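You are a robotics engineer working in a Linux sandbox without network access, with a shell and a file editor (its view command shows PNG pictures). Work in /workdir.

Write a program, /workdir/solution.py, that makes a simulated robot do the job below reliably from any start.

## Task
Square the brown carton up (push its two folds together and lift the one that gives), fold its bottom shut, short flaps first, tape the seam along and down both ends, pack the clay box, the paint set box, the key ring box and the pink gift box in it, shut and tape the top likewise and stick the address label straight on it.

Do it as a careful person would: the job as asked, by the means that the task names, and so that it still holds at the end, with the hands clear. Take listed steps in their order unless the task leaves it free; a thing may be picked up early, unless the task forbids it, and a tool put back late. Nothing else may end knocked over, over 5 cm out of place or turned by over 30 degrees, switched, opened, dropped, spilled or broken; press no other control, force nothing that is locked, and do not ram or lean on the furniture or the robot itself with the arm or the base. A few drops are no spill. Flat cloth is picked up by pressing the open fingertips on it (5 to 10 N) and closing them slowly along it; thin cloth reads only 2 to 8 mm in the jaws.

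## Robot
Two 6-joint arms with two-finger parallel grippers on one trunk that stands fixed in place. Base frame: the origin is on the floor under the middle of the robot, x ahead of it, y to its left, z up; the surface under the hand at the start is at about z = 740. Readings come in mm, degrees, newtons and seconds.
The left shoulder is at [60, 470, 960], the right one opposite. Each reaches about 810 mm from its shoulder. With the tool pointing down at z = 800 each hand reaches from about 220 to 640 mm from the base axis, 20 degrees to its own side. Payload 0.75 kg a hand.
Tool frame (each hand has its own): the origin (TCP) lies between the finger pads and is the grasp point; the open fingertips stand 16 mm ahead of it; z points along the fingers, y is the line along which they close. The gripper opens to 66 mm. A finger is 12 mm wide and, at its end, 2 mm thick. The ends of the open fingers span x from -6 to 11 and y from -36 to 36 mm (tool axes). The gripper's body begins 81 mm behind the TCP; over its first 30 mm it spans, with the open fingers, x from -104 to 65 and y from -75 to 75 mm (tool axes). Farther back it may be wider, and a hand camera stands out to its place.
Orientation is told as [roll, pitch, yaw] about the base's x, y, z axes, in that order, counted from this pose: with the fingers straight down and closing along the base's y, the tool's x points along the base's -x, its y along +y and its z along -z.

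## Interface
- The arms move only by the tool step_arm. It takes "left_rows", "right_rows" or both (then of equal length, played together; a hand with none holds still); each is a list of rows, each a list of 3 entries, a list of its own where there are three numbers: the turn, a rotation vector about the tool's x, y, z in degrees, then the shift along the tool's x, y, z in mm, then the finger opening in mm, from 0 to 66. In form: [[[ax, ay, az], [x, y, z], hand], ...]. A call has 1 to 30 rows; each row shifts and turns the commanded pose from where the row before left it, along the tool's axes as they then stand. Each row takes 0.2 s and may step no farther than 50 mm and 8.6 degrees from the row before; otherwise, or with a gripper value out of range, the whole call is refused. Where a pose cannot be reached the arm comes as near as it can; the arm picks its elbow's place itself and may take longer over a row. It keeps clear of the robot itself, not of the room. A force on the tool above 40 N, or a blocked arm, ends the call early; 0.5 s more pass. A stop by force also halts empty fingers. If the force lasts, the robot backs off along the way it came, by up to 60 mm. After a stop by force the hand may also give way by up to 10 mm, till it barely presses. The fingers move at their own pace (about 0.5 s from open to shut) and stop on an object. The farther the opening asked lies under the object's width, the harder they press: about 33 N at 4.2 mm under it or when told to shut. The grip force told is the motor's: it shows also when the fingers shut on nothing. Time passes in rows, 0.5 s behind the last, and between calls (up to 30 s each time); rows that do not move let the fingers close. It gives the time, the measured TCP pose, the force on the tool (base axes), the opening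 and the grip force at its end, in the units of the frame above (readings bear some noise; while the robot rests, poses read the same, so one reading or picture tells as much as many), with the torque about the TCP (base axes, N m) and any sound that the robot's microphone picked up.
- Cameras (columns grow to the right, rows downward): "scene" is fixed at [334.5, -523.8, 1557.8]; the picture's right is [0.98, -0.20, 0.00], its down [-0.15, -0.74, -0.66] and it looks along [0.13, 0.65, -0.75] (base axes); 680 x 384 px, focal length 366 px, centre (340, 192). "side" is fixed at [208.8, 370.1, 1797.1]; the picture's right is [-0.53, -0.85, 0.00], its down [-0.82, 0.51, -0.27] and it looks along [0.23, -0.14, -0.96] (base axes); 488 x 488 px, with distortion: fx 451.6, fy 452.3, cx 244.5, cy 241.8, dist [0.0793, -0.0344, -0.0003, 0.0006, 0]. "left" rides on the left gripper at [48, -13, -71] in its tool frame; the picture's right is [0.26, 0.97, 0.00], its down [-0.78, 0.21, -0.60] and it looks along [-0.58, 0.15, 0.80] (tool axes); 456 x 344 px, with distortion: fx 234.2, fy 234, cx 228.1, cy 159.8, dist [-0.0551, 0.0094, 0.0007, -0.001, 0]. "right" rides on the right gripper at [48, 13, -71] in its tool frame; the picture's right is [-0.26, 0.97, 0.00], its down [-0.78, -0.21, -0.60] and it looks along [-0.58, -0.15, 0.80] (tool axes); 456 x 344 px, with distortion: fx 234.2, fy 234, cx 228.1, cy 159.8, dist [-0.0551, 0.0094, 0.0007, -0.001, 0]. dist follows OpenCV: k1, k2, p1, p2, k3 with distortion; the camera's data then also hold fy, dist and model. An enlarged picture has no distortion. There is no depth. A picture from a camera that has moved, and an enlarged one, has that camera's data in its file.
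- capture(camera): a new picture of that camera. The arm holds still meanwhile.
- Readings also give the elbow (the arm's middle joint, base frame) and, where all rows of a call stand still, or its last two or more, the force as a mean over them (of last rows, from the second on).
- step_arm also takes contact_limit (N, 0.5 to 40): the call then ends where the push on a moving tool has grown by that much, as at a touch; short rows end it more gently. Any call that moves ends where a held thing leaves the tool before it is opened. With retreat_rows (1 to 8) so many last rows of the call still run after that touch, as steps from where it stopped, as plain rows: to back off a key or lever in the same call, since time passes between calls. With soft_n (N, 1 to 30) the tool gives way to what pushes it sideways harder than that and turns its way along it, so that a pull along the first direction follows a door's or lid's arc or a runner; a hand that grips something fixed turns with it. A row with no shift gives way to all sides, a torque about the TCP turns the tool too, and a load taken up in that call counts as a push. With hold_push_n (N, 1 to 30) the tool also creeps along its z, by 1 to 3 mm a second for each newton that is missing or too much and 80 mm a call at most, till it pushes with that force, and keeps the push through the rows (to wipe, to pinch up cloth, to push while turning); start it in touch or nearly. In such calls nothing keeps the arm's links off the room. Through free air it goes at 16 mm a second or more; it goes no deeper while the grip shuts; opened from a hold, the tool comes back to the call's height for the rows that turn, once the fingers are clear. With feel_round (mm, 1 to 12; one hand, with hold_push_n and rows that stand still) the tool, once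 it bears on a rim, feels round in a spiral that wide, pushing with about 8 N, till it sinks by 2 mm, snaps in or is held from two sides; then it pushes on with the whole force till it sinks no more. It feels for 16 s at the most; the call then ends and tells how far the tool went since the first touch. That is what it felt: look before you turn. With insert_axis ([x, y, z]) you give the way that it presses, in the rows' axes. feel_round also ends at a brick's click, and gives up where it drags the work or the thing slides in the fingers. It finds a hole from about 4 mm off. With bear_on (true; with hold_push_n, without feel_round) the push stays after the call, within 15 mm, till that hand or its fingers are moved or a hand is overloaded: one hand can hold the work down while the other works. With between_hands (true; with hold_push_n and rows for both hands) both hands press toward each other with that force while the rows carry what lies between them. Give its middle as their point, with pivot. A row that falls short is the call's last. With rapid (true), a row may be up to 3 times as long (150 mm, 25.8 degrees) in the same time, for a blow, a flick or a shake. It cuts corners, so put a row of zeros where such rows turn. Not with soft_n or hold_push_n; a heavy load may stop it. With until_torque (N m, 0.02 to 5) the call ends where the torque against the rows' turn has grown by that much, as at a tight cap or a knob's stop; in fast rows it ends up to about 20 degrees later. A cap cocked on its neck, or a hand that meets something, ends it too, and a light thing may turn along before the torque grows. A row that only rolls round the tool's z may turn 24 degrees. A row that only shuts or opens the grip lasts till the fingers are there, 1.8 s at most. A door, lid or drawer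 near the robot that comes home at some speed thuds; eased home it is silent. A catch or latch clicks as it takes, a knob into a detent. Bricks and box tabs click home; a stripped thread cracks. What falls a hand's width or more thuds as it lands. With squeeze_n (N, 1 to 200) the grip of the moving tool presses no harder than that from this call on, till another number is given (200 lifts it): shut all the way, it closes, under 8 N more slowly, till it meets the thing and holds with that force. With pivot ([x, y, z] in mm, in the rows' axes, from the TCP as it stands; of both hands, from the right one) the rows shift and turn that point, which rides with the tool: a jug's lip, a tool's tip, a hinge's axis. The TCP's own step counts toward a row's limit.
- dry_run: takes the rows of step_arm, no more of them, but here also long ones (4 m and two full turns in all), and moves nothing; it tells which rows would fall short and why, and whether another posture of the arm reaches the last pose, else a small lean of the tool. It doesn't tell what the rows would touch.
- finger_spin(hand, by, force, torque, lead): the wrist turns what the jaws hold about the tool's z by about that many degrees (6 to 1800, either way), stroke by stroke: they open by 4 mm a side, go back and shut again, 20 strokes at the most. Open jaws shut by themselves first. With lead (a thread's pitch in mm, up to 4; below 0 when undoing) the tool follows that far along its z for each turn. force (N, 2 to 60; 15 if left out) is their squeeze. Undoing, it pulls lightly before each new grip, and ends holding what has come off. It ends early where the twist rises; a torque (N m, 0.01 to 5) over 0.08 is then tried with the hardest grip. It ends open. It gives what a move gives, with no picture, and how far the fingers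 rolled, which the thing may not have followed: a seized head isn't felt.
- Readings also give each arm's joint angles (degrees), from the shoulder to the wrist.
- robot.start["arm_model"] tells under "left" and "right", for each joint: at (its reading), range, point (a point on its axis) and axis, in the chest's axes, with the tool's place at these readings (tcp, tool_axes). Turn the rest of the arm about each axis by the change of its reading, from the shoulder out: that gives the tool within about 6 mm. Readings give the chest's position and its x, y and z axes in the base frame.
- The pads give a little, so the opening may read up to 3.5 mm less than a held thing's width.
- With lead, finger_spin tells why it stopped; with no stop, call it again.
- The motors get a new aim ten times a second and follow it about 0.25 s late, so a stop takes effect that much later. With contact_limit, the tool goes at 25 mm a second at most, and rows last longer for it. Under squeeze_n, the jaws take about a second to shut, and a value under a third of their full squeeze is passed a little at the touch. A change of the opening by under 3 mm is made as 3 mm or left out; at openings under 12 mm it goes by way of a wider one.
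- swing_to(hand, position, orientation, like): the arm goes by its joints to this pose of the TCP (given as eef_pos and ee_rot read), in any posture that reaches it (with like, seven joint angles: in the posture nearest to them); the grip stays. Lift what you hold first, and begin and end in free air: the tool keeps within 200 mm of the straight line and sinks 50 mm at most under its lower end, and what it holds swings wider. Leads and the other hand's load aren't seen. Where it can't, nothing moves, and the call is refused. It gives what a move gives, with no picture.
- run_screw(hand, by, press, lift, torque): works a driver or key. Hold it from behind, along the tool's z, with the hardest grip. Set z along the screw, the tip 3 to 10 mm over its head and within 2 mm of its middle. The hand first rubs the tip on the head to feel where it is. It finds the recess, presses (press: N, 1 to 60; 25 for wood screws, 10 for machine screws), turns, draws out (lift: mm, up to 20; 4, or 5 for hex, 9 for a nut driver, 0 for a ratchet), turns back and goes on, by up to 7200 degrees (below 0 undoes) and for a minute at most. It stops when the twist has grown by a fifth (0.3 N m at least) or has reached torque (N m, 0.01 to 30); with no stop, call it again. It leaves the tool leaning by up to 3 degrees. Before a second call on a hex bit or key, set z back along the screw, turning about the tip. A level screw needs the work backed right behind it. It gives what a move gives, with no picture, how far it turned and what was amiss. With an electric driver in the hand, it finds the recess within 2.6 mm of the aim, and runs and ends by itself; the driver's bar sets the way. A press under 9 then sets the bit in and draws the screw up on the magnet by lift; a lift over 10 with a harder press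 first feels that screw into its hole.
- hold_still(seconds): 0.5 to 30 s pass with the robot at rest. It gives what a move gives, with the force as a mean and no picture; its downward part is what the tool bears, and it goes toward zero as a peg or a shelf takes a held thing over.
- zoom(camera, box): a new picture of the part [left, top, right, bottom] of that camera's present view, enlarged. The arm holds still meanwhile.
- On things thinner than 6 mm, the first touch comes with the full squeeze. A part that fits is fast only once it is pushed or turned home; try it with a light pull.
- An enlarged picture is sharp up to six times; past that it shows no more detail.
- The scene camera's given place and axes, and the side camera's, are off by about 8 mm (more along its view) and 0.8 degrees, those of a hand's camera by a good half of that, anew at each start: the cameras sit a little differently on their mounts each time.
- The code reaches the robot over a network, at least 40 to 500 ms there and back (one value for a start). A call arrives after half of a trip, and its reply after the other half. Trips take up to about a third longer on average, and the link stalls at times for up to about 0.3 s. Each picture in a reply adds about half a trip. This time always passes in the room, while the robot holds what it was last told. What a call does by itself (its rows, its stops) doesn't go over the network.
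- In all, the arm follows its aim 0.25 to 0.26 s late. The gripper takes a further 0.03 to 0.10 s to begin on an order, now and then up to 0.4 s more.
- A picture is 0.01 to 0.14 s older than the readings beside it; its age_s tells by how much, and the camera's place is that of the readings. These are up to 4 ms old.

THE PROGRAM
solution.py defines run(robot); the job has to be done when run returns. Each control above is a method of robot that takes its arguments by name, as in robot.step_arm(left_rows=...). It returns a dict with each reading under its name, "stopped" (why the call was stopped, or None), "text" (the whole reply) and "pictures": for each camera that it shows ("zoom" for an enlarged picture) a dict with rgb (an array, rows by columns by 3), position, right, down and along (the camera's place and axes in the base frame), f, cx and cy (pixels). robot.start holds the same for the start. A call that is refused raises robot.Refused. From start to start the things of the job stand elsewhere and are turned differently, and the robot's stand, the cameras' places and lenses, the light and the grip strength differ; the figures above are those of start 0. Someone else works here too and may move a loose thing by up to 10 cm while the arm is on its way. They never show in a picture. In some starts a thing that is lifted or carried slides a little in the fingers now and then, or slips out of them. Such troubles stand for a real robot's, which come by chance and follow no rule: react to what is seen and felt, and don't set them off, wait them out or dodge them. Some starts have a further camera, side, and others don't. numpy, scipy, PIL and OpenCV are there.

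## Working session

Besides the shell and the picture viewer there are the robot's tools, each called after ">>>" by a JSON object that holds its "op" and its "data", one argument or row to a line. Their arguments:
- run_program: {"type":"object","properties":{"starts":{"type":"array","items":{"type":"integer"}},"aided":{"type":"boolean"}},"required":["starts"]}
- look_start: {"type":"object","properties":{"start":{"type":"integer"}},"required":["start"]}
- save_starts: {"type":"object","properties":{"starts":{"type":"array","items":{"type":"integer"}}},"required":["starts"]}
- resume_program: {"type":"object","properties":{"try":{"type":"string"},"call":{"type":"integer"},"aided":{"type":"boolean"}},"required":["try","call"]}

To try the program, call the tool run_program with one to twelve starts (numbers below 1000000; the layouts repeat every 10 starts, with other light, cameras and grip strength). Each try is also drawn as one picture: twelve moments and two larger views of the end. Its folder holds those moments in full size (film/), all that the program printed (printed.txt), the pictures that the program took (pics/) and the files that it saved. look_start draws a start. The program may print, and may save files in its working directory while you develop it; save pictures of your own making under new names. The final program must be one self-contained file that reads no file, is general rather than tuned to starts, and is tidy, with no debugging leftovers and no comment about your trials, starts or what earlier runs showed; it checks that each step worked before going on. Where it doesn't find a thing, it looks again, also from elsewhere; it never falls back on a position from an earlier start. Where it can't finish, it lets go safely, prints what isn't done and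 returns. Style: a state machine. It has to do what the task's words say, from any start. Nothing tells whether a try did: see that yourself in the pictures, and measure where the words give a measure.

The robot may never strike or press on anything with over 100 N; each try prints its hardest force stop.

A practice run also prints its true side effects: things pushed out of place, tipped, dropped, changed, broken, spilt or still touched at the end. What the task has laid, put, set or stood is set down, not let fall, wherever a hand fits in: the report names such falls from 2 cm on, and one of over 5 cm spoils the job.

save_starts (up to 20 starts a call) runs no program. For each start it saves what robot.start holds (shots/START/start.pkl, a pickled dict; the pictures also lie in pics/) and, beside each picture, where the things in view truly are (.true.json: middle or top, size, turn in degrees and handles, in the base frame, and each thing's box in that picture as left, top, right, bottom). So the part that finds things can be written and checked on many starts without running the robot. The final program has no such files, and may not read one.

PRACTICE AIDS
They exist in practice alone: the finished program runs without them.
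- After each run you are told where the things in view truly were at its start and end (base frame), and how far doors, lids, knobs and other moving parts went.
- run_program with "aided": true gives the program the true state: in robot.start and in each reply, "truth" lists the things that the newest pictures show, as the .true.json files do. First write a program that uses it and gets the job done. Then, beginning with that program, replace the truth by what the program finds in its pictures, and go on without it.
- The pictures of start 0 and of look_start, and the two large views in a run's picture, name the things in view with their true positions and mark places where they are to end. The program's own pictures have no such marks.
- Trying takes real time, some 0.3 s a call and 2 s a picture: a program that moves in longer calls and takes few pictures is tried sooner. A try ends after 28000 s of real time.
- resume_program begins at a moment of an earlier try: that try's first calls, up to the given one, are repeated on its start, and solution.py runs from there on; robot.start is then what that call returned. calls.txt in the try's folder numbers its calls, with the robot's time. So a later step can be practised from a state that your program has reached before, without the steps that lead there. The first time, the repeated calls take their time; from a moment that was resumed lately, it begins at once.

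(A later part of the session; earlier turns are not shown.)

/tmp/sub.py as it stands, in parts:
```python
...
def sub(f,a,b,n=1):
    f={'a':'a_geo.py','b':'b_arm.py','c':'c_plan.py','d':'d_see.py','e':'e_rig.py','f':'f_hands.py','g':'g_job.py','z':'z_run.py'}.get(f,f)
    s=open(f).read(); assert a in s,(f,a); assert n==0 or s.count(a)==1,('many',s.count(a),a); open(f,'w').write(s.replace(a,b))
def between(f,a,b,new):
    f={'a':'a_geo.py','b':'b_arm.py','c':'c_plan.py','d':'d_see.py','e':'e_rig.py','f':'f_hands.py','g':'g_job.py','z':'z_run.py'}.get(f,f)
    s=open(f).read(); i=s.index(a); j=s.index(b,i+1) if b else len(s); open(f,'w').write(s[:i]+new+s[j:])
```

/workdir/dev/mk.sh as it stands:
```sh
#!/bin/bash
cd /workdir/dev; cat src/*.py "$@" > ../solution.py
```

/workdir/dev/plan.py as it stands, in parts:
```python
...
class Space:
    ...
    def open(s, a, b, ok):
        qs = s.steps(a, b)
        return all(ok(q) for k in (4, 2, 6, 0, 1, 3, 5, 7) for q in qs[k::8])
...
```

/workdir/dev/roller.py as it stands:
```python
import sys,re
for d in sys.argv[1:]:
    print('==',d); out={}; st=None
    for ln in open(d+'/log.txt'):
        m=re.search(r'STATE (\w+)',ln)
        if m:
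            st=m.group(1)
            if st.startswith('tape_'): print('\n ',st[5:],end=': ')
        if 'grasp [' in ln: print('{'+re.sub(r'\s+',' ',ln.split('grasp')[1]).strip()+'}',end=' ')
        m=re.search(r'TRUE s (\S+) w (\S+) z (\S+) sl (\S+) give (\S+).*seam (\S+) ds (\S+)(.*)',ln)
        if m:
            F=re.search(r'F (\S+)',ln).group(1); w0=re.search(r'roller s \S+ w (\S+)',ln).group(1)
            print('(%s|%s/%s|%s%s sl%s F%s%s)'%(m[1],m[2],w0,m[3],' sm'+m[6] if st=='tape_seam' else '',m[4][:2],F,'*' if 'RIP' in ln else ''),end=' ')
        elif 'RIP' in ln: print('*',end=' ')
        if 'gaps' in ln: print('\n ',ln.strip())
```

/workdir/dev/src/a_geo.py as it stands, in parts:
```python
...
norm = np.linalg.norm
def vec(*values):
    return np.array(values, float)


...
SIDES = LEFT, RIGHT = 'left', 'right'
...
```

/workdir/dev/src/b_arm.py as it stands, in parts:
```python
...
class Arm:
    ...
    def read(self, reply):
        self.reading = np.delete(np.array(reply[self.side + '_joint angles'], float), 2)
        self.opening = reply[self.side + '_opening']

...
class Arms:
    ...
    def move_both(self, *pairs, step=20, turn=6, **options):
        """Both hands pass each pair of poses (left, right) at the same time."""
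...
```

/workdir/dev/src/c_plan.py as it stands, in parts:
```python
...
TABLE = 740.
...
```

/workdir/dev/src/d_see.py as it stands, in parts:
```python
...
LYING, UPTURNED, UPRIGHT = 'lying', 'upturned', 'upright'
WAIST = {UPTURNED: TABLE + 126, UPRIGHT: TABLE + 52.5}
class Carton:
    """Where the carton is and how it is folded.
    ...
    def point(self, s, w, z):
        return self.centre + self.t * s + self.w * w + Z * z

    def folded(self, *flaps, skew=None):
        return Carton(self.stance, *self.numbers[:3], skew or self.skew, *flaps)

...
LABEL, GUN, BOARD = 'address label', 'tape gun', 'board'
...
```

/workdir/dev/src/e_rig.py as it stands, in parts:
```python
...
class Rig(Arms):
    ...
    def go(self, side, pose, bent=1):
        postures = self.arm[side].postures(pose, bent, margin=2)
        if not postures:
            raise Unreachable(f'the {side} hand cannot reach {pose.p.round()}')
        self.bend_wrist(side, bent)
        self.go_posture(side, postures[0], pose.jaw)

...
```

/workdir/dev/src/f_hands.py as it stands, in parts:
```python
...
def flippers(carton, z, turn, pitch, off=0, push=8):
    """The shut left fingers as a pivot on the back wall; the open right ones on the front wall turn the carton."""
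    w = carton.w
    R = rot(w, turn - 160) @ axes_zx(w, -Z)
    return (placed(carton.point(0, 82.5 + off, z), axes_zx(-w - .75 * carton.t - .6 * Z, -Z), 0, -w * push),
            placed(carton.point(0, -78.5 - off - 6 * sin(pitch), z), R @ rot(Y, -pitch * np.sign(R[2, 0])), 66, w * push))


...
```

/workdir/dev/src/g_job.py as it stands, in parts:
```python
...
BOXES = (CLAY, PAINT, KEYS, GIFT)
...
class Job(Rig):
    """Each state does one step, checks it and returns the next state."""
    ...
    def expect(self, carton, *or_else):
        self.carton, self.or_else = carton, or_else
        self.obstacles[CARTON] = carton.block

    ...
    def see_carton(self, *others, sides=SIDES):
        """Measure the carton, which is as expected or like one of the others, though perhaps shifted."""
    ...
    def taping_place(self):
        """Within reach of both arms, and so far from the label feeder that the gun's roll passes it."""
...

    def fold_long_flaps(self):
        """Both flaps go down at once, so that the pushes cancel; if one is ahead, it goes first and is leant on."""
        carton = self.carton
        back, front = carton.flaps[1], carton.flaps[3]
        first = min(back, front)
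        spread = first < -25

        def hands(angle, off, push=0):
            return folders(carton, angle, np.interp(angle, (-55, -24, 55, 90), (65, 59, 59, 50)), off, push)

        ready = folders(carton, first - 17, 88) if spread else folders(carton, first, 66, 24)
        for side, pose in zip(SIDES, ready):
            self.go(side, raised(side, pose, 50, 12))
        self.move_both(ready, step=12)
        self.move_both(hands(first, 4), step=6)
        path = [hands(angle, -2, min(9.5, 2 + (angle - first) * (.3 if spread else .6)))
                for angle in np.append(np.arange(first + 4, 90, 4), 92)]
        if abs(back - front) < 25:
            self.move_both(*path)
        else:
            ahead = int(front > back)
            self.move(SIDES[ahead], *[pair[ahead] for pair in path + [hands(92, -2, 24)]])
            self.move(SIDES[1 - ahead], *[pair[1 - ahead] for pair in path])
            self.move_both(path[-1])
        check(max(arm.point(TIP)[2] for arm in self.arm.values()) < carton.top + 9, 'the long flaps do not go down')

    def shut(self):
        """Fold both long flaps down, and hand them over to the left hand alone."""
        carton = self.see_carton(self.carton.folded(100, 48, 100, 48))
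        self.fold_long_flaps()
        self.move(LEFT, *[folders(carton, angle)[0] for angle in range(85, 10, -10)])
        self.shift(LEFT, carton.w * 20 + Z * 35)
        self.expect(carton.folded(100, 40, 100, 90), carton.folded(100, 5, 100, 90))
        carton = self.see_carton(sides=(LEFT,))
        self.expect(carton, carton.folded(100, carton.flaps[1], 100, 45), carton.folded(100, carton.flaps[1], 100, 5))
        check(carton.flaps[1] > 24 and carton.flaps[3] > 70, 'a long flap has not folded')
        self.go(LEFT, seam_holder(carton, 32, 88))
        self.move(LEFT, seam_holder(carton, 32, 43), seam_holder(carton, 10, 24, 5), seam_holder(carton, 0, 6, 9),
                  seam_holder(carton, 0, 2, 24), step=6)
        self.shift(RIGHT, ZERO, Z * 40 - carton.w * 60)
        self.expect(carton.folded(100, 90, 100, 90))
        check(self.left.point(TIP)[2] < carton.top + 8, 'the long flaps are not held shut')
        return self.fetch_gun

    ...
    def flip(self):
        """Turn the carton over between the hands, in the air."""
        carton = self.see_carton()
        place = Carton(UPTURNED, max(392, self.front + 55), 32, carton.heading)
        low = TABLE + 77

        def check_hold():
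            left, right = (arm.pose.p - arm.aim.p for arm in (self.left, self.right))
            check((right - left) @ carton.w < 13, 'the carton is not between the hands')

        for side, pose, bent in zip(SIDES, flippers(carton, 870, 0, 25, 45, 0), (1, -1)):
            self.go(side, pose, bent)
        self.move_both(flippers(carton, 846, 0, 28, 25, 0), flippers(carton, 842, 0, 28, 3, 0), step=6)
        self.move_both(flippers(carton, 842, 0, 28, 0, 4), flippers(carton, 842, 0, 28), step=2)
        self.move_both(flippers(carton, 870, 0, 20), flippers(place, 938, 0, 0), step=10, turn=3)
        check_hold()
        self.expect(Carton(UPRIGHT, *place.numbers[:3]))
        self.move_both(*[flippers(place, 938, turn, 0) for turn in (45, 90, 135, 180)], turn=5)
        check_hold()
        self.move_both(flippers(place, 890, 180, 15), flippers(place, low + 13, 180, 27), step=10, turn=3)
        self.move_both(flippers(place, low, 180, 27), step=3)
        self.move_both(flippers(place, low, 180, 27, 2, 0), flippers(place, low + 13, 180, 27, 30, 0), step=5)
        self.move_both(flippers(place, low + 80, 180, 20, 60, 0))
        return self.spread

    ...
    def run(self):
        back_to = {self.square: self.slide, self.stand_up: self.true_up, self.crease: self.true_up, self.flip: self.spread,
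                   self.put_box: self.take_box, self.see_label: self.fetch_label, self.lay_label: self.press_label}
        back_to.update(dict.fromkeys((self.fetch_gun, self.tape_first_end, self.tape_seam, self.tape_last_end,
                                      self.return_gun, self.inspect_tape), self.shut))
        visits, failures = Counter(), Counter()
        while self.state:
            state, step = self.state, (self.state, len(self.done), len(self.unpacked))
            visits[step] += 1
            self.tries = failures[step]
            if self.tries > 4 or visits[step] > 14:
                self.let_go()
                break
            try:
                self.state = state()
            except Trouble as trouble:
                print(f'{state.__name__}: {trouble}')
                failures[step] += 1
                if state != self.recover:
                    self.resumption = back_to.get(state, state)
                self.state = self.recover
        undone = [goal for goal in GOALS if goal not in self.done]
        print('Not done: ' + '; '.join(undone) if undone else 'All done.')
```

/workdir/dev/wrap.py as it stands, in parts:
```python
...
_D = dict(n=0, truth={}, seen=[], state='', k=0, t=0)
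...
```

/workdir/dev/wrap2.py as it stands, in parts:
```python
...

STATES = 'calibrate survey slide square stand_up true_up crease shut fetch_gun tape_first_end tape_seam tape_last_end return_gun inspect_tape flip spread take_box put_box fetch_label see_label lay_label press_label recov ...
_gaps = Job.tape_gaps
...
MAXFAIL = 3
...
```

```bash
cd /workdir/dev; cat > /tmp/e.py <<'EOF'
exec(open('/workdir/dev/sub.py').read())
sub('g','''        carton = self.see_carton(self.carton.folded(100, 48, 100, 48))
        self.fold_long_flaps()
''','''        carton, ends = self.see_carton(self.carton.folded(100, 48, 100, 48)), vec((250,), (-150,))
        if norm(carton.point(ends, 0, 0) - self.taping_place().point(ends, 0, 0), axis=1).max() > 24:
            return self.realign if min(carton.flaps) > -25 else self.crease
        self.fold_long_flaps()
''')
sub('g','''    def fold_long_flaps(self):
''','''    def take_between_hands(self, z):
        carton = self.carton
        for side, pose, bent in zip(SIDES, flippers(carton, z + 28, 0, 25, 45, 0), (1, -1)):
            self.go(side, pose, bent)
        self.move_both(flippers(carton, z + 4, 0, 28, 25, 0), flippers(carton, z, 0, 28, 3, 0), step=6)
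        self.move_both(flippers(carton, z, 0, 28, 0, 4), flippers(carton, z, 0, 28), step=2)

    def realign(self):
        """Slide a half-shut carton that has been pushed away back to the tape."""
        goal, z = self.taping_place(), max(TABLE + 79, WAIST[self.carton.stance] - 24)
        self.take_between_hands(z)
        self.move_both(flippers(goal, z + 3, 0, 28), flippers(goal, z, 0, 28), step=5, turn=1.5)
        self.expect(goal)
        self.move_both(flippers(goal, z, 0, 28, 2, 0), flippers(goal, z + 13, 0, 28, 30, 0), step=5)
        self.move_both(flippers(goal, z + 80, 0, 20, 60, 0))
        return self.shut

    def fold_long_flaps(self):
''')
sub('g','''        for side, pose, bent in zip(SIDES, flippers(carton, 870, 0, 25, 45, 0), (1, -1)):
            self.go(side, pose, bent)
        self.move_both(flippers(carton, 846, 0, 28, 25, 0), flippers(carton, 842, 0, 28, 3, 0), step=6)
        self.move_both(flippers(carton, 842, 0, 28, 0, 4), flippers(carton, 842, 0, 28), step=2)
''','''        self.take_between_hands(842)
''')
sub('g','''dict.fromkeys((self.fetch_gun, self.tape_first_end, self.tape_seam, self.tape_last_end,
                                      self.return_gun, self.inspect_tape), self.shut))''','''dict.fromkeys((self.realign, self.fetch_gun, self.tape_first_end, self.tape_seam,
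                                      self.tape_last_end, self.return_gun, self.inspect_tape), self.shut))''')
sub('../wrap2.py',"crease shut fetch_gun","crease realign shut fetch_gun")
EOF
python /tmp/e.py; cat sub.py; grep -n "WAIST\b.*=" src/d_see.py; cat dry_extra.py 2>/dev/null
cat > dry_extra.py <<'EOF'
_shut=Job.shut
def shut(s):
    k=s.carton.stance
    if not _D.get(k):
        _D[k]=1; s.expect(Carton(k,*(s.carton.numbers[:4]+(-13,14,-9,0)),100,50,100,50))
    return _shut(s)
Job.shut=shut
EOF
./mk.sh wrap.py wrap2.py; for s in 0 5 8; do python dry2.py $s | grep -v "^  \(cal\|surv\)" | grep -i "realign\|flip\|done\|calls\|: "; done; python dry2.py 0 v | grep realign
```

```text
import os
os.chdir('/workdir/dev/src')
def sub(f,a,b,n=1):
    f={'a':'a_geo.py','b':'b_arm.py','c':'c_plan.py','d':'d_see.py','e':'e_rig.py','f':'f_hands.py','g':'g_job.py','z':'z_run.py'}.get(f,f)
    s=open(f).read(); assert a in s,(f,a); assert n==0 or s.count(a)==1,('many',s.count(a),a); open(f,'w').write(s.replace(a,b))
def between(f,a,b,new):
    f={'a':'a_geo.py','b':'b_arm.py','c':'c_plan.py','d':'d_see.py','e':'e_rig.py','f':'f_hands.py','g':'g_job.py','z':'z_run.py'}.get(f,f)
    s=open(f).read(); i=s.index(a); j=s.index(b,i+1) if b else len(s); open(f,'w').write(s[:i]+new+s[j:])
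233:WAIST = {UPTURNED: TABLE + 126, UPRIGHT: TABLE + 52.5}
SKIP={'fetch_gun':(GUN,),'return_gun':(GUN,),'take_box':BOXES+(BOARD,),'put_box':BOXES+(BOARD,),'fetch_label':(LABEL,)}
Job.see_seam=lambda s,*a:None
Job.tape_gaps=lambda s:0
  realign right room -12 room0@1515 [ 317 -103  857];
0 calls 97 cpu 4
  realign right room -10 room0@1515 [ 323 -101  853];
5 calls 97 cpu 4
  realign right room -12 room0@1515 [ 317 -103  857];
8 calls 97 cpu 4
  realign left q3 72 @1515 [502  79 873]; q5 53 @1516 [472  47 849]; joint 20 @1515 [486  64 852]; room 44 room1@1515 [502  79 873];
  realign right q3 132 @1516 [ 362 -108  849]; q5 40 @1515 [336 -86 849]; joint 13 @1515 [ 307 -112  872]; room -12 room0@1515 [ 317 -103  857]; wrist 937 @1515 [336 -86 849];
```

```bash
cd /workdir/dev; cat > dry_extra.py <<'EOF'
SKIP={'fetch_gun':(GUN,),'return_gun':(GUN,),'take_box':BOXES+(BOARD,),'put_box':BOXES+(BOARD,),'fetch_label':(LABEL,)}
Job.see_seam=lambda s,*a:None
Job.tape_gaps=lambda s:0
if 'OFF' in os.environ:
    _shut=Job.shut
    def shut(s):
        k=s.carton.stance
        if not _D.get(k):
            _D[k]=1; s.expect(Carton(k,*(s.carton.numbers[:4]+eval(os.environ['OFF'])),100,50,100,50))
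        return _shut(s)
    Job.shut=shut
EOF
cat > /tmp/e.py <<'EOF'
exec(open('/workdir/dev/sub.py').read())
between('g','    def take_between_hands','    def fold_long_flaps','''    def take_between_hands(self, z, turn):
        carton = self.carton
        for side, pose, bent in zip(SIDES, flippers(carton, z + 28, turn, 25, 45, 0), (1, -1)):
            self.go(side, pose, bent)
        self.move_both(flippers(carton, z + 4, turn, 28, 25, 0), flippers(carton, z, turn, 28, 3, 0), step=6)
        self.move_both(flippers(carton, z, turn, 28, 0, 4), flippers(carton, z, turn, 28), step=2)

    def release_between_hands(self, z, turn):
        carton = self.carton
        self.move_both(flippers(carton, z, turn, 27, 2, 0), flippers(carton, z + 13, turn, 27, 30, 0), step=5)
        self.move_both(flippers(carton, z + 80, turn, 20, 60, 0))

    def realign(self):
        """Slide a half-shut carton that has been pushed away back to the tape."""
        goal, (z, turn) = self.taping_place(), {UPTURNED: (842, 0), UPRIGHT: (819, 180)}[self.carton.stance]
        self.take_between_hands(z, turn)
        self.move_both(flippers(goal, z + 3, turn, 28), flippers(goal, z, turn, 28), step=5, turn=1.5)
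        self.expect(goal)
        self.release_between_hands(z, turn)
        return self.shut

''')
sub('g','self.take_between_hands(842)','self.take_between_hands(842, 0)')
sub('g','''        self.move_both(flippers(place, low, 180, 27, 2, 0), flippers(place, low + 13, 180, 27, 30, 0), step=5)
        self.move_both(flippers(place, low + 80, 180, 20, 60, 0))
''','''        self.release_between_hands(low, 180)
''')
EOF
python /tmp/e.py; ./mk.sh wrap.py wrap2.py; for s in 0 5 8; do OFF="(-13,14,-9,0)" python dry2.py $s | grep -i "realign\|flip\|done\|calls\|: "; done;  OFF="(-30,-40,2,0)" python dry2.py 0  | grep -i "realign\|flip\|done\|calls\|: "; OFF="(0,70,-25,0)" python dry2.py 0  | grep -i "realign\|flip\|done\|calls\|: ";  OFF="(50,50,10,0)" python dry2.py 0  | grep -i "realign\|flip\|done\|calls\|: "
```

```text
All done.
  realign right room -12 room0@1520 [ 317 -103  857];
  flip right joint 10 @1756 [333 -41 938]; wrist 909 @1762 [334 -44 824];
0 calls 370 cpu 7
All done.
  realign right room -10 room0@1520 [ 323 -101  853];
  flip right joint 11 @1756 [351 -41 938]; wrist 909 @1762 [352 -44 824];
5 calls 370 cpu 7
All done.
  realign right room -12 room0@1520 [ 317 -103  857];
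  flip right joint 10 @1756 [333 -41 938]; wrist 909 @1762 [334 -44 824];
8 calls 370 cpu 7
All done.
  realign right room -5 room0@1520 [ 320 -170  853];
  flip right joint 10 @1756 [333 -41 938]; wrist 909 @1762 [334 -44 824];
0 calls 370 cpu 7
realign: the left hand cannot reach [541. 107. 877.]
realign: the left hand cannot reach [541. 107. 877.]
realign: the left hand cannot reach [541. 107. 877.]
realign: the left hand cannot reach [541. 107. 877.]
0 calls 81 cpu 3
All done.
  realign right room -1 address label@1521 [394 -87 828];
  flip right joint 10 @1756 [333 -41 938]; wrist 909 @1762 [334 -44 824];
0 calls 370 cpu 7
```

```bash
cd /workdir/dev; cat > /tmp/e.py <<'EOF'
exec(open('/workdir/dev/sub.py').read())
between('g','    def release_between_hands','    def fold_long_flaps','''    def release_between_hands(self, z):
        carton = self.carton
        self.move_both(flippers(carton, z, 180, 27, 2, 0), flippers(carton, z + 13, 180, 27, 30, 0), step=5)
        self.move_both(flippers(carton, z + 80, 180, 20, 60, 0))

    def realign(self):
        """Slide a half-shut carton that has been pushed away back to the tape."""
        goal, z = self.taping_place(), max(TABLE + 79, WAIST[self.carton.stance] - 20)
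        self.take_between_hands(z, 180)
        self.move_both(flippers(goal, z + 3, 180, 28), flippers(goal, z, 180, 28), step=5, turn=1.5)
        self.expect(goal)
        self.release_between_hands(z)
        return self.shut

''')
sub('g','self.release_between_hands(low, 180)','self.release_between_hands(low)')
EOF
python /tmp/e.py; ./mk.sh wrap.py wrap2.py; for s in 0 5 8; do OFF="(-13,14,-9,0)" python dry2.py $s | grep -i "realign\|done\|calls\|: "; done;  OFF="(-30,-40,2,0)" python dry2.py 0  | grep -i "realign\|done\|calls\|: "; OFF="(0,40,-15,0)" python dry2.py 0  | grep -i "realign\|done\|calls\|: "
cat > /tmp/x.py <<'EOF'
STOP='flip'; MAXFAIL=2; TRUE_ROLLER=True
EOF
./mk.sh wrap.py wrap2.py /tmp/x.py
```

```text
All done.
0 calls 370 cpu 7
All done.
5 calls 370 cpu 7
All done.
  realign right room -4 address label@1523 [ 361 -109  826];
8 calls 370 cpu 7
All done.
0 calls 370 cpu 8
All done.
0 calls 371 cpu 9
```

>>> {"op": "resume_program", "data": {
  "try": "109_start44",
  "call": 167,
  "aided": true
}}

```text
start 44: the program ran to its end; ended at 611 s after 165 calls; force stops 0; side effects: none; picture: runs/110_start44/film.png
truly, at the start (base frame, mm): brown carton middle [430.0, 100.0, 742.0], turned -90.0 degrees; clay box middle [341.0, 411.0, 765.0], turned 111.0 degrees; brown carton inside top [385.0, 100.0, 818.0], turned -90.0 degrees; paint set box middle [417.0, 436.0, 763.0], turned 104.0 degrees; key ring box middle [493.0, 461.0, 761.0], turned 114.0 degrees; pink gift box middle [568.0, 487.0, 767.0], turned 101.0 degrees; address label middle [469.0, -250.0, 815.0], turned -90.0 degrees; brown carton back bottom flap middle [341.0, -50.0, 751.0], turned to 0.0 degrees (shut 90.0, open 0.0); brown carton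 front bottom flap middle [341.0, 100.0, 742.0], turned to 0.0 degrees (shut 90.0, open 0.0); brown carton left bottom flap middle [345.0, 135.0, 748.0], turned to 0.0 degrees (shut 90.0, open 0.0); brown carton back wall middle [430.0, -50.0, 751.0], turned to 178.0 degrees (shut 90.0, open 0.0); brown carton left wall middle [430.0, 135.0, 748.0], turned to 2.0 degrees (shut 90.0, open 0.0); brown carton back top flap middle [519.0, -50.0, 751.0], turned to 0.0 degrees (shut 90.0, open 0.0); brown carton front top flap middle [519.0, 100.0, 742.0], turned to 0.0 degrees (shut 90.0, open 0.0); brown carton left top flap middle [515.0, 135.0, 748.0], turned to 0.0 degrees (shut 90.0, open 0.0); order ware board middle [456.0, 444.0, 744.0], turned 108.0 degrees
truly, at the end (base frame, mm): brown carton middle [365.0, -96.0, 866.0], turned -38.0 degrees; clay box middle [341.0, 411.0, 765.0], turned 111.0 degrees; brown carton inside top [413.0, -36.0, 911.0], turned -38.0 degrees; paint set box middle [417.0, 436.0, 763.0], turned 104.0 degrees; key ring box middle [493.0, 461.0, 761.0], turned 114.0 degrees; pink gift box middle [568.0, 487.0, 767.0], turned 101.0 degrees; address label middle [469.0, -250.0, 815.0], turned -90.0 degrees; brown carton left bottom flap middle [356.0, 7.0, 906.0], turned to 101.6 degrees (shut 90.0, open 0.0); brown carton right bottom flap middle [475.0, -83.0, 905.0], turned to 101.8 degrees (shut 90.0, open 0.0); brown carton right wall middle [503.0, -108.0, 866.0], turned to 87.4 degrees (shut 90.0, open 0.0); brown carton left wall middle [328.0, 31.0, 866.0], turned to 87.4 degrees (shut 90.0, open 0.0); brown carton front bottom flap middle [389.0, -66.0, 917.0], turned to 90.5 degrees (shut 90.0, open 0.0); brown carton back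 bottom flap middle [442.0, -10.0, 917.0], turned to 90.6 degrees (shut 90.0, open 0.0); label feeder middle [495.0, -250.0, 777.0], turned -90.0 degrees; brown carton right top flap middle [503.0, -108.0, 782.0], turned to -0.0 degrees (shut 90.0, open 0.0); brown carton left top flap middle [328.0, 31.0, 782.0], turned to 0.0 degrees (shut 90.0, open 0.0)
truly, parts that move: brown carton back bottom flap turns from 90 (shut) to 0 (open) degrees: 0 at the start, 0 to 90.7 on the way, 90.6 at the end; brown carton front bottom flap turns from 90 (shut) to 0 (open) degrees: 0 at the start, 0 to 90.7 on the way, 90.5 at the end; brown carton left bottom flap turns from 90 (shut) to 0 (open) degrees: 0 at the start, 0 to 102.6 on the way, 101.6 at the end; brown carton back wall turns from 90 (shut) to 0 (open) degrees: 178 at the start, 92 to 178 on the way, 92.6 at the end; brown carton left wall turns from 90 (shut) to 0 (open) degrees: 2 at the start, 2 to 88 on the way, 87.4 at the end; brown carton back top flap turns from 90 (shut) to 0 (open) degrees: 0 at the start, -3.4 to 1.4 on the way, -0 at the end; brown carton front top flap turns from 90 (shut) to 0 (open) degrees: 0 at the start, 0 to 6.6 on the way, 1.6 at the end; brown carton left top flap turns from 90 (shut) to 0 (open) degrees: 0 at the start, 0 to 0 on the way, 0 at the end
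ended in flip
```

```bash
cd /workdir; grep -v "roller\|L16\|NOTE heard: rip" runs/110_start44/log.txt | cut -c1-190 | head -70; python dev/roller.py runs/110_start44
```

```text
167 resumed /workdir/runs/109_start44/ck_167_shut_336.2.pkl
167 STATE shut t 336.2 tries 0
173    fit 4 [410.3 -24.8 134.7  87.3 100.   55.6 100.   53.8] doubt [0.2 0.2 0.2 0.2] share 0.75 484
173    truth C[352.0, -77.0, 866.0] y-45.0 t90 fbf=53 Bbf=53 lbf=101 rbf=101 lw=87 Bw=92 rw=87 ftf=1
173 STATE realign t 341.6 tries 0
178   L1520 l e[-2.2 -1.3 -3.9] o0.0 F[14 -7 -8] q[79 59] r e[-0.2  2.   2.4] o65.7 F[-4 -5  3] q[134 -40]
179   L1520 l e[-4.3 -2.  -3.9] o0.0 F[14  0 -1] q[79 59] r e[-0.9  0.9  1.2] o65.7 F[-11 -10   4] q[134 -39]
180   L1521 l e[-4.3 -1.5 -3.7] o0.0 F[10  4  1] q[84 53] r e[-0.5  1.4  4. ] o65.7 F[-9 -9  3] q[133 -41]
181   L1523 l e[-2.4  0.4 -4.6] o0.0 F[-1  0 -7] q[83 56] r e[0.3 2.5 3.8] o65.7 F[ 4  6 -7] q[139 -44]
182   L1523 l e[-1.8 -1.1 -5.8] o0.0 F[ 0 -1 -7] q[79 60] r e[-1.2  1.1  4.9] o65.7 F[ 6  4 -6] q[147 -43]
182 STATE shut t 368.7 tries 0
190    fit 4 [419.2 -33.8 140.3  87.2 100.   56.4 100.   54. ] doubt [0.2 0.2 0.2 0.2] share 0.58 432
190    truth C[368.0, -92.0, 866.0] y-39.0 t90 fbf=53 Bbf=53 lbf=101 lw=87 rbf=101 Bw=92 rw=87 ftf=1
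193   L1539 l e[ 0.1  0.9 -1.4] o0.0 F[-14  12  -3] q[51 69] r e[0.  0.4 3.7] o0.0 F[-7 -5 -2] q[98 43]
194   L1540 l e[-0.5  0.3  1. ] o0.0 F[ 2 -1  5] q[54 66] r e[1.  0.7 3.7] o0.0 F[-1  0  4] q[98 41]
195   L1544 l e[-8.7 -7.2  1.4] o0.0 F[ 1 -2 12] q[57 64] r e[1.  0.1 0.6] o0.0 F[3 0 8] q[104  30]
196   L1558 l e[-1.4 -1.2 -5.8] o0.0 F[ 1  0 -6] q[53 68]
197   L1559 l e[-0.   0.2 -3.3] o0.0 F[-13   9  -5] q[46 75]
201    fit 3 [417.1 -36.2 140.1  89.2 100.   56.9 100.   90. ] doubt [0.2 0.3 0.2 0.2] share 0.66 273
201    truth C[366.0, -94.0, 866.0] y-39.0 t90 fbf=90 rbf=101 Bbf=53 lbf=101 rw=88 Bw=92 lw=88 ftf=2
203   L1565 l e[ 3.6  4.7 -0.3] o66.0 F[-3  4 27] q[85 38]
204   L1567 r e[1.  1.2 3.8] o0.0 F[ 7  8 -2] q[115  33]
204 STATE fetch_gun t 410.7 tries 0
206    fit 1 [ 454.9 -406.5  -42.6  766.8] doubt [0.7 0.4 0.3 1.4] share 0.96 108
206    note tape gun [ 454.9 -406.5  -42.6  766.8] [502.0, -424.0, 769.0] -42.0
215 STATE tape_first_end t 441.0 tries 0
217    fit 1 [ 84.1  -6.7 -13.4  -0. ] doubt [0.4 0.5 1.2 0.1] share 0.69 136
218    grasp [ 84.1  -6.7 -13.4   0. ] true [ 84.4  -0.  -12.7  -0.1   2.8] o 21.7 grip 32.5
247 STATE tape_seam t 484.3 tries 0
248    fit 1 [ 83.8  -6.7 -13.4   0. ] doubt [0.1 0.1 0.1 0.1] share 0.55 109
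249    grasp [ 83.8  -6.7 -13.4   0. ] true [ 84.1   0.2 -13.1   0.4   2.3] o 21.7 grip 33.6
255    fit 1 [ 84.   -6.7 -13.4   0. ] doubt [0.1 0.1 0.1 0.1] share 0.63 177
256    grasp [ 84.   -6.7 -13.4   0. ] true [ 84.4  -0.2 -12.6   0.2   1.1] o 21.7 grip 32.4
266 STATE tape_last_end t 523.0 tries 0
303   NOTE heard: snap
306   L1700 r e[ 3.1 -0.8  1.6] o21.8 F[ 2 14 -4] q[104 -31]
306 STATE return_gun t 567.7 tries 0
307   L1708 r e[ 1.6 -0.8 -1.5] o21.8 F[12  7 -5] q[104 -15]
309   L1711 r e[-0.3 -0.9  1.6] o21.7 F[ 0  0 -1] q[ 84 100]
310   L1712 r e[-1.   0.1  1.8] o21.7 F[ 0 -1  0] q[86 98]
312   L1714 r e[ 0.2 -0.3  1.6] o21.7 F[0 0 2] q[127  26]
312    note tape gun [ 407.3 -422.2   -0.2  768.8] [239.0, 99.0, 985.0] -41.0
313   L1717 r e[-1.   0.1 -1. ] o49.7 F[-1  0  4] q[127  26]
314   L1718 r e[-2.  -0.7 -0.9] o49.7 F[ 1  1 -6] q[125  41]
314 STATE inspect_tape t 591.9 tries 0
316    fit 1 [ 400.3 -421.1   -2.6  769. ] doubt [0.6 0.2 0.2 1.6] share 0.99 119
316    note tape gun [ 400.3 -421.1   -2.6  769. ] [449.0, -404.0, 769.0] -2.0
322    fit 4 [417.7 -38.6 141.2  87.6 100.   82.8 100.4  69.8] doubt [0.2 0.2 0.1 0.3] share 0.67 428
322    truth C[365.0, -96.0, 866.0] y-38.0 t90 fbf=90 lbf=101 Bbf=90 rbf=101 lw=87 Bw=92 rw=87 ftf=1
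328    gaps 0
328 STATE flip t 610.3 tries 0
329 END C[365.0, -96.0, 866.0] y-38.0 t90 clay box[341.0, 411.0, 765.0] y111.0 t0 paint set[417.0, 436.0, 763.0] y104.0 t0 key ring [493.0, 461.0, 761.0] y114.0 t0 pink gift[568.0, 487.0, 76
330 END C[365.0, -96.0, 866.0] y-38.0 t90 clay box[341.0, 411.0, 765.0] y111.0 t0 paint set[417.0, 436.0, 763.0] y104.0 t0 key ring [493.0, 461.0, 761.0] y114.0 t0 pink gift[568.0, 487.0, 76
== runs/110_start44

  first_end: {[ 84.1 -6.7 -13.4 0. ] true [ 84.4 -0. -12.7 -0.1 2.8] o 21.7 grip 32.5} (-127|8/5|-45 sl83 F5.3*) (-126|-4/-5|-37 sl84 F5.3*) (-127|5/5|-28 sl84 F5.6) (-126|-6/-5|-27 sl84 F5.3) (-127|8/6|-16 sl84 F5.4*) (-126|-2/-5|-13 sl84 F5.5) (-110|1/0|40 sl84 F0.7) 
  seam: {[ 83.8 -6.7 -13.4 0. ] true [ 84.1 0.2 -13.1 0.4 2.3] o 21.7 grip 33.6} (-98|-0/-0|12 sm-1,-2 sl84 F0.0*) (-23|-2/1|11 sm-1,-2 sl84 F1.1*) {[ 84. -6.7 -13.4 0. ] true [ 84.4 -0.2 -12.6 0.2 1.1] o 21.7 grip 32.4} (104|-4/-0|12 sm0,1 sl84 F1.3*) (107|-6/-1|12 sm1,2 sl85 F0.2) 
  last_end: (125|6/7|-9 sl84 F4.6) (124|4/7|-10 sl85 F4.9*) (124|6/7|-10 sl84 F4.9) (125|4/7|-13 sl85 F5.1) (125|-6/-3|-20 sl85 F4.9*) (125|-8/-3|-21 sl86 F5.2) (125|4/8|-26 sl85 F5.1) (126|3/8|-27 sl85 F5.3) (125|-8/-3|-36 sl86 F5.2) (124|3/7|-36 sl85 F5.7) (124|-8/-3|-45 sl86 F5.6*) 
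  328    gaps 0
```

```bash
cd /workdir/dev; cat > /tmp/x.py <<'EOF'
MAXFAIL=7
EOF
./mk.sh wrap.py wrap2.py /tmp/x.py; df -h /workdir | tail -1
```

```text
/dev/vda        252G  7.8G   74G  10% /
```

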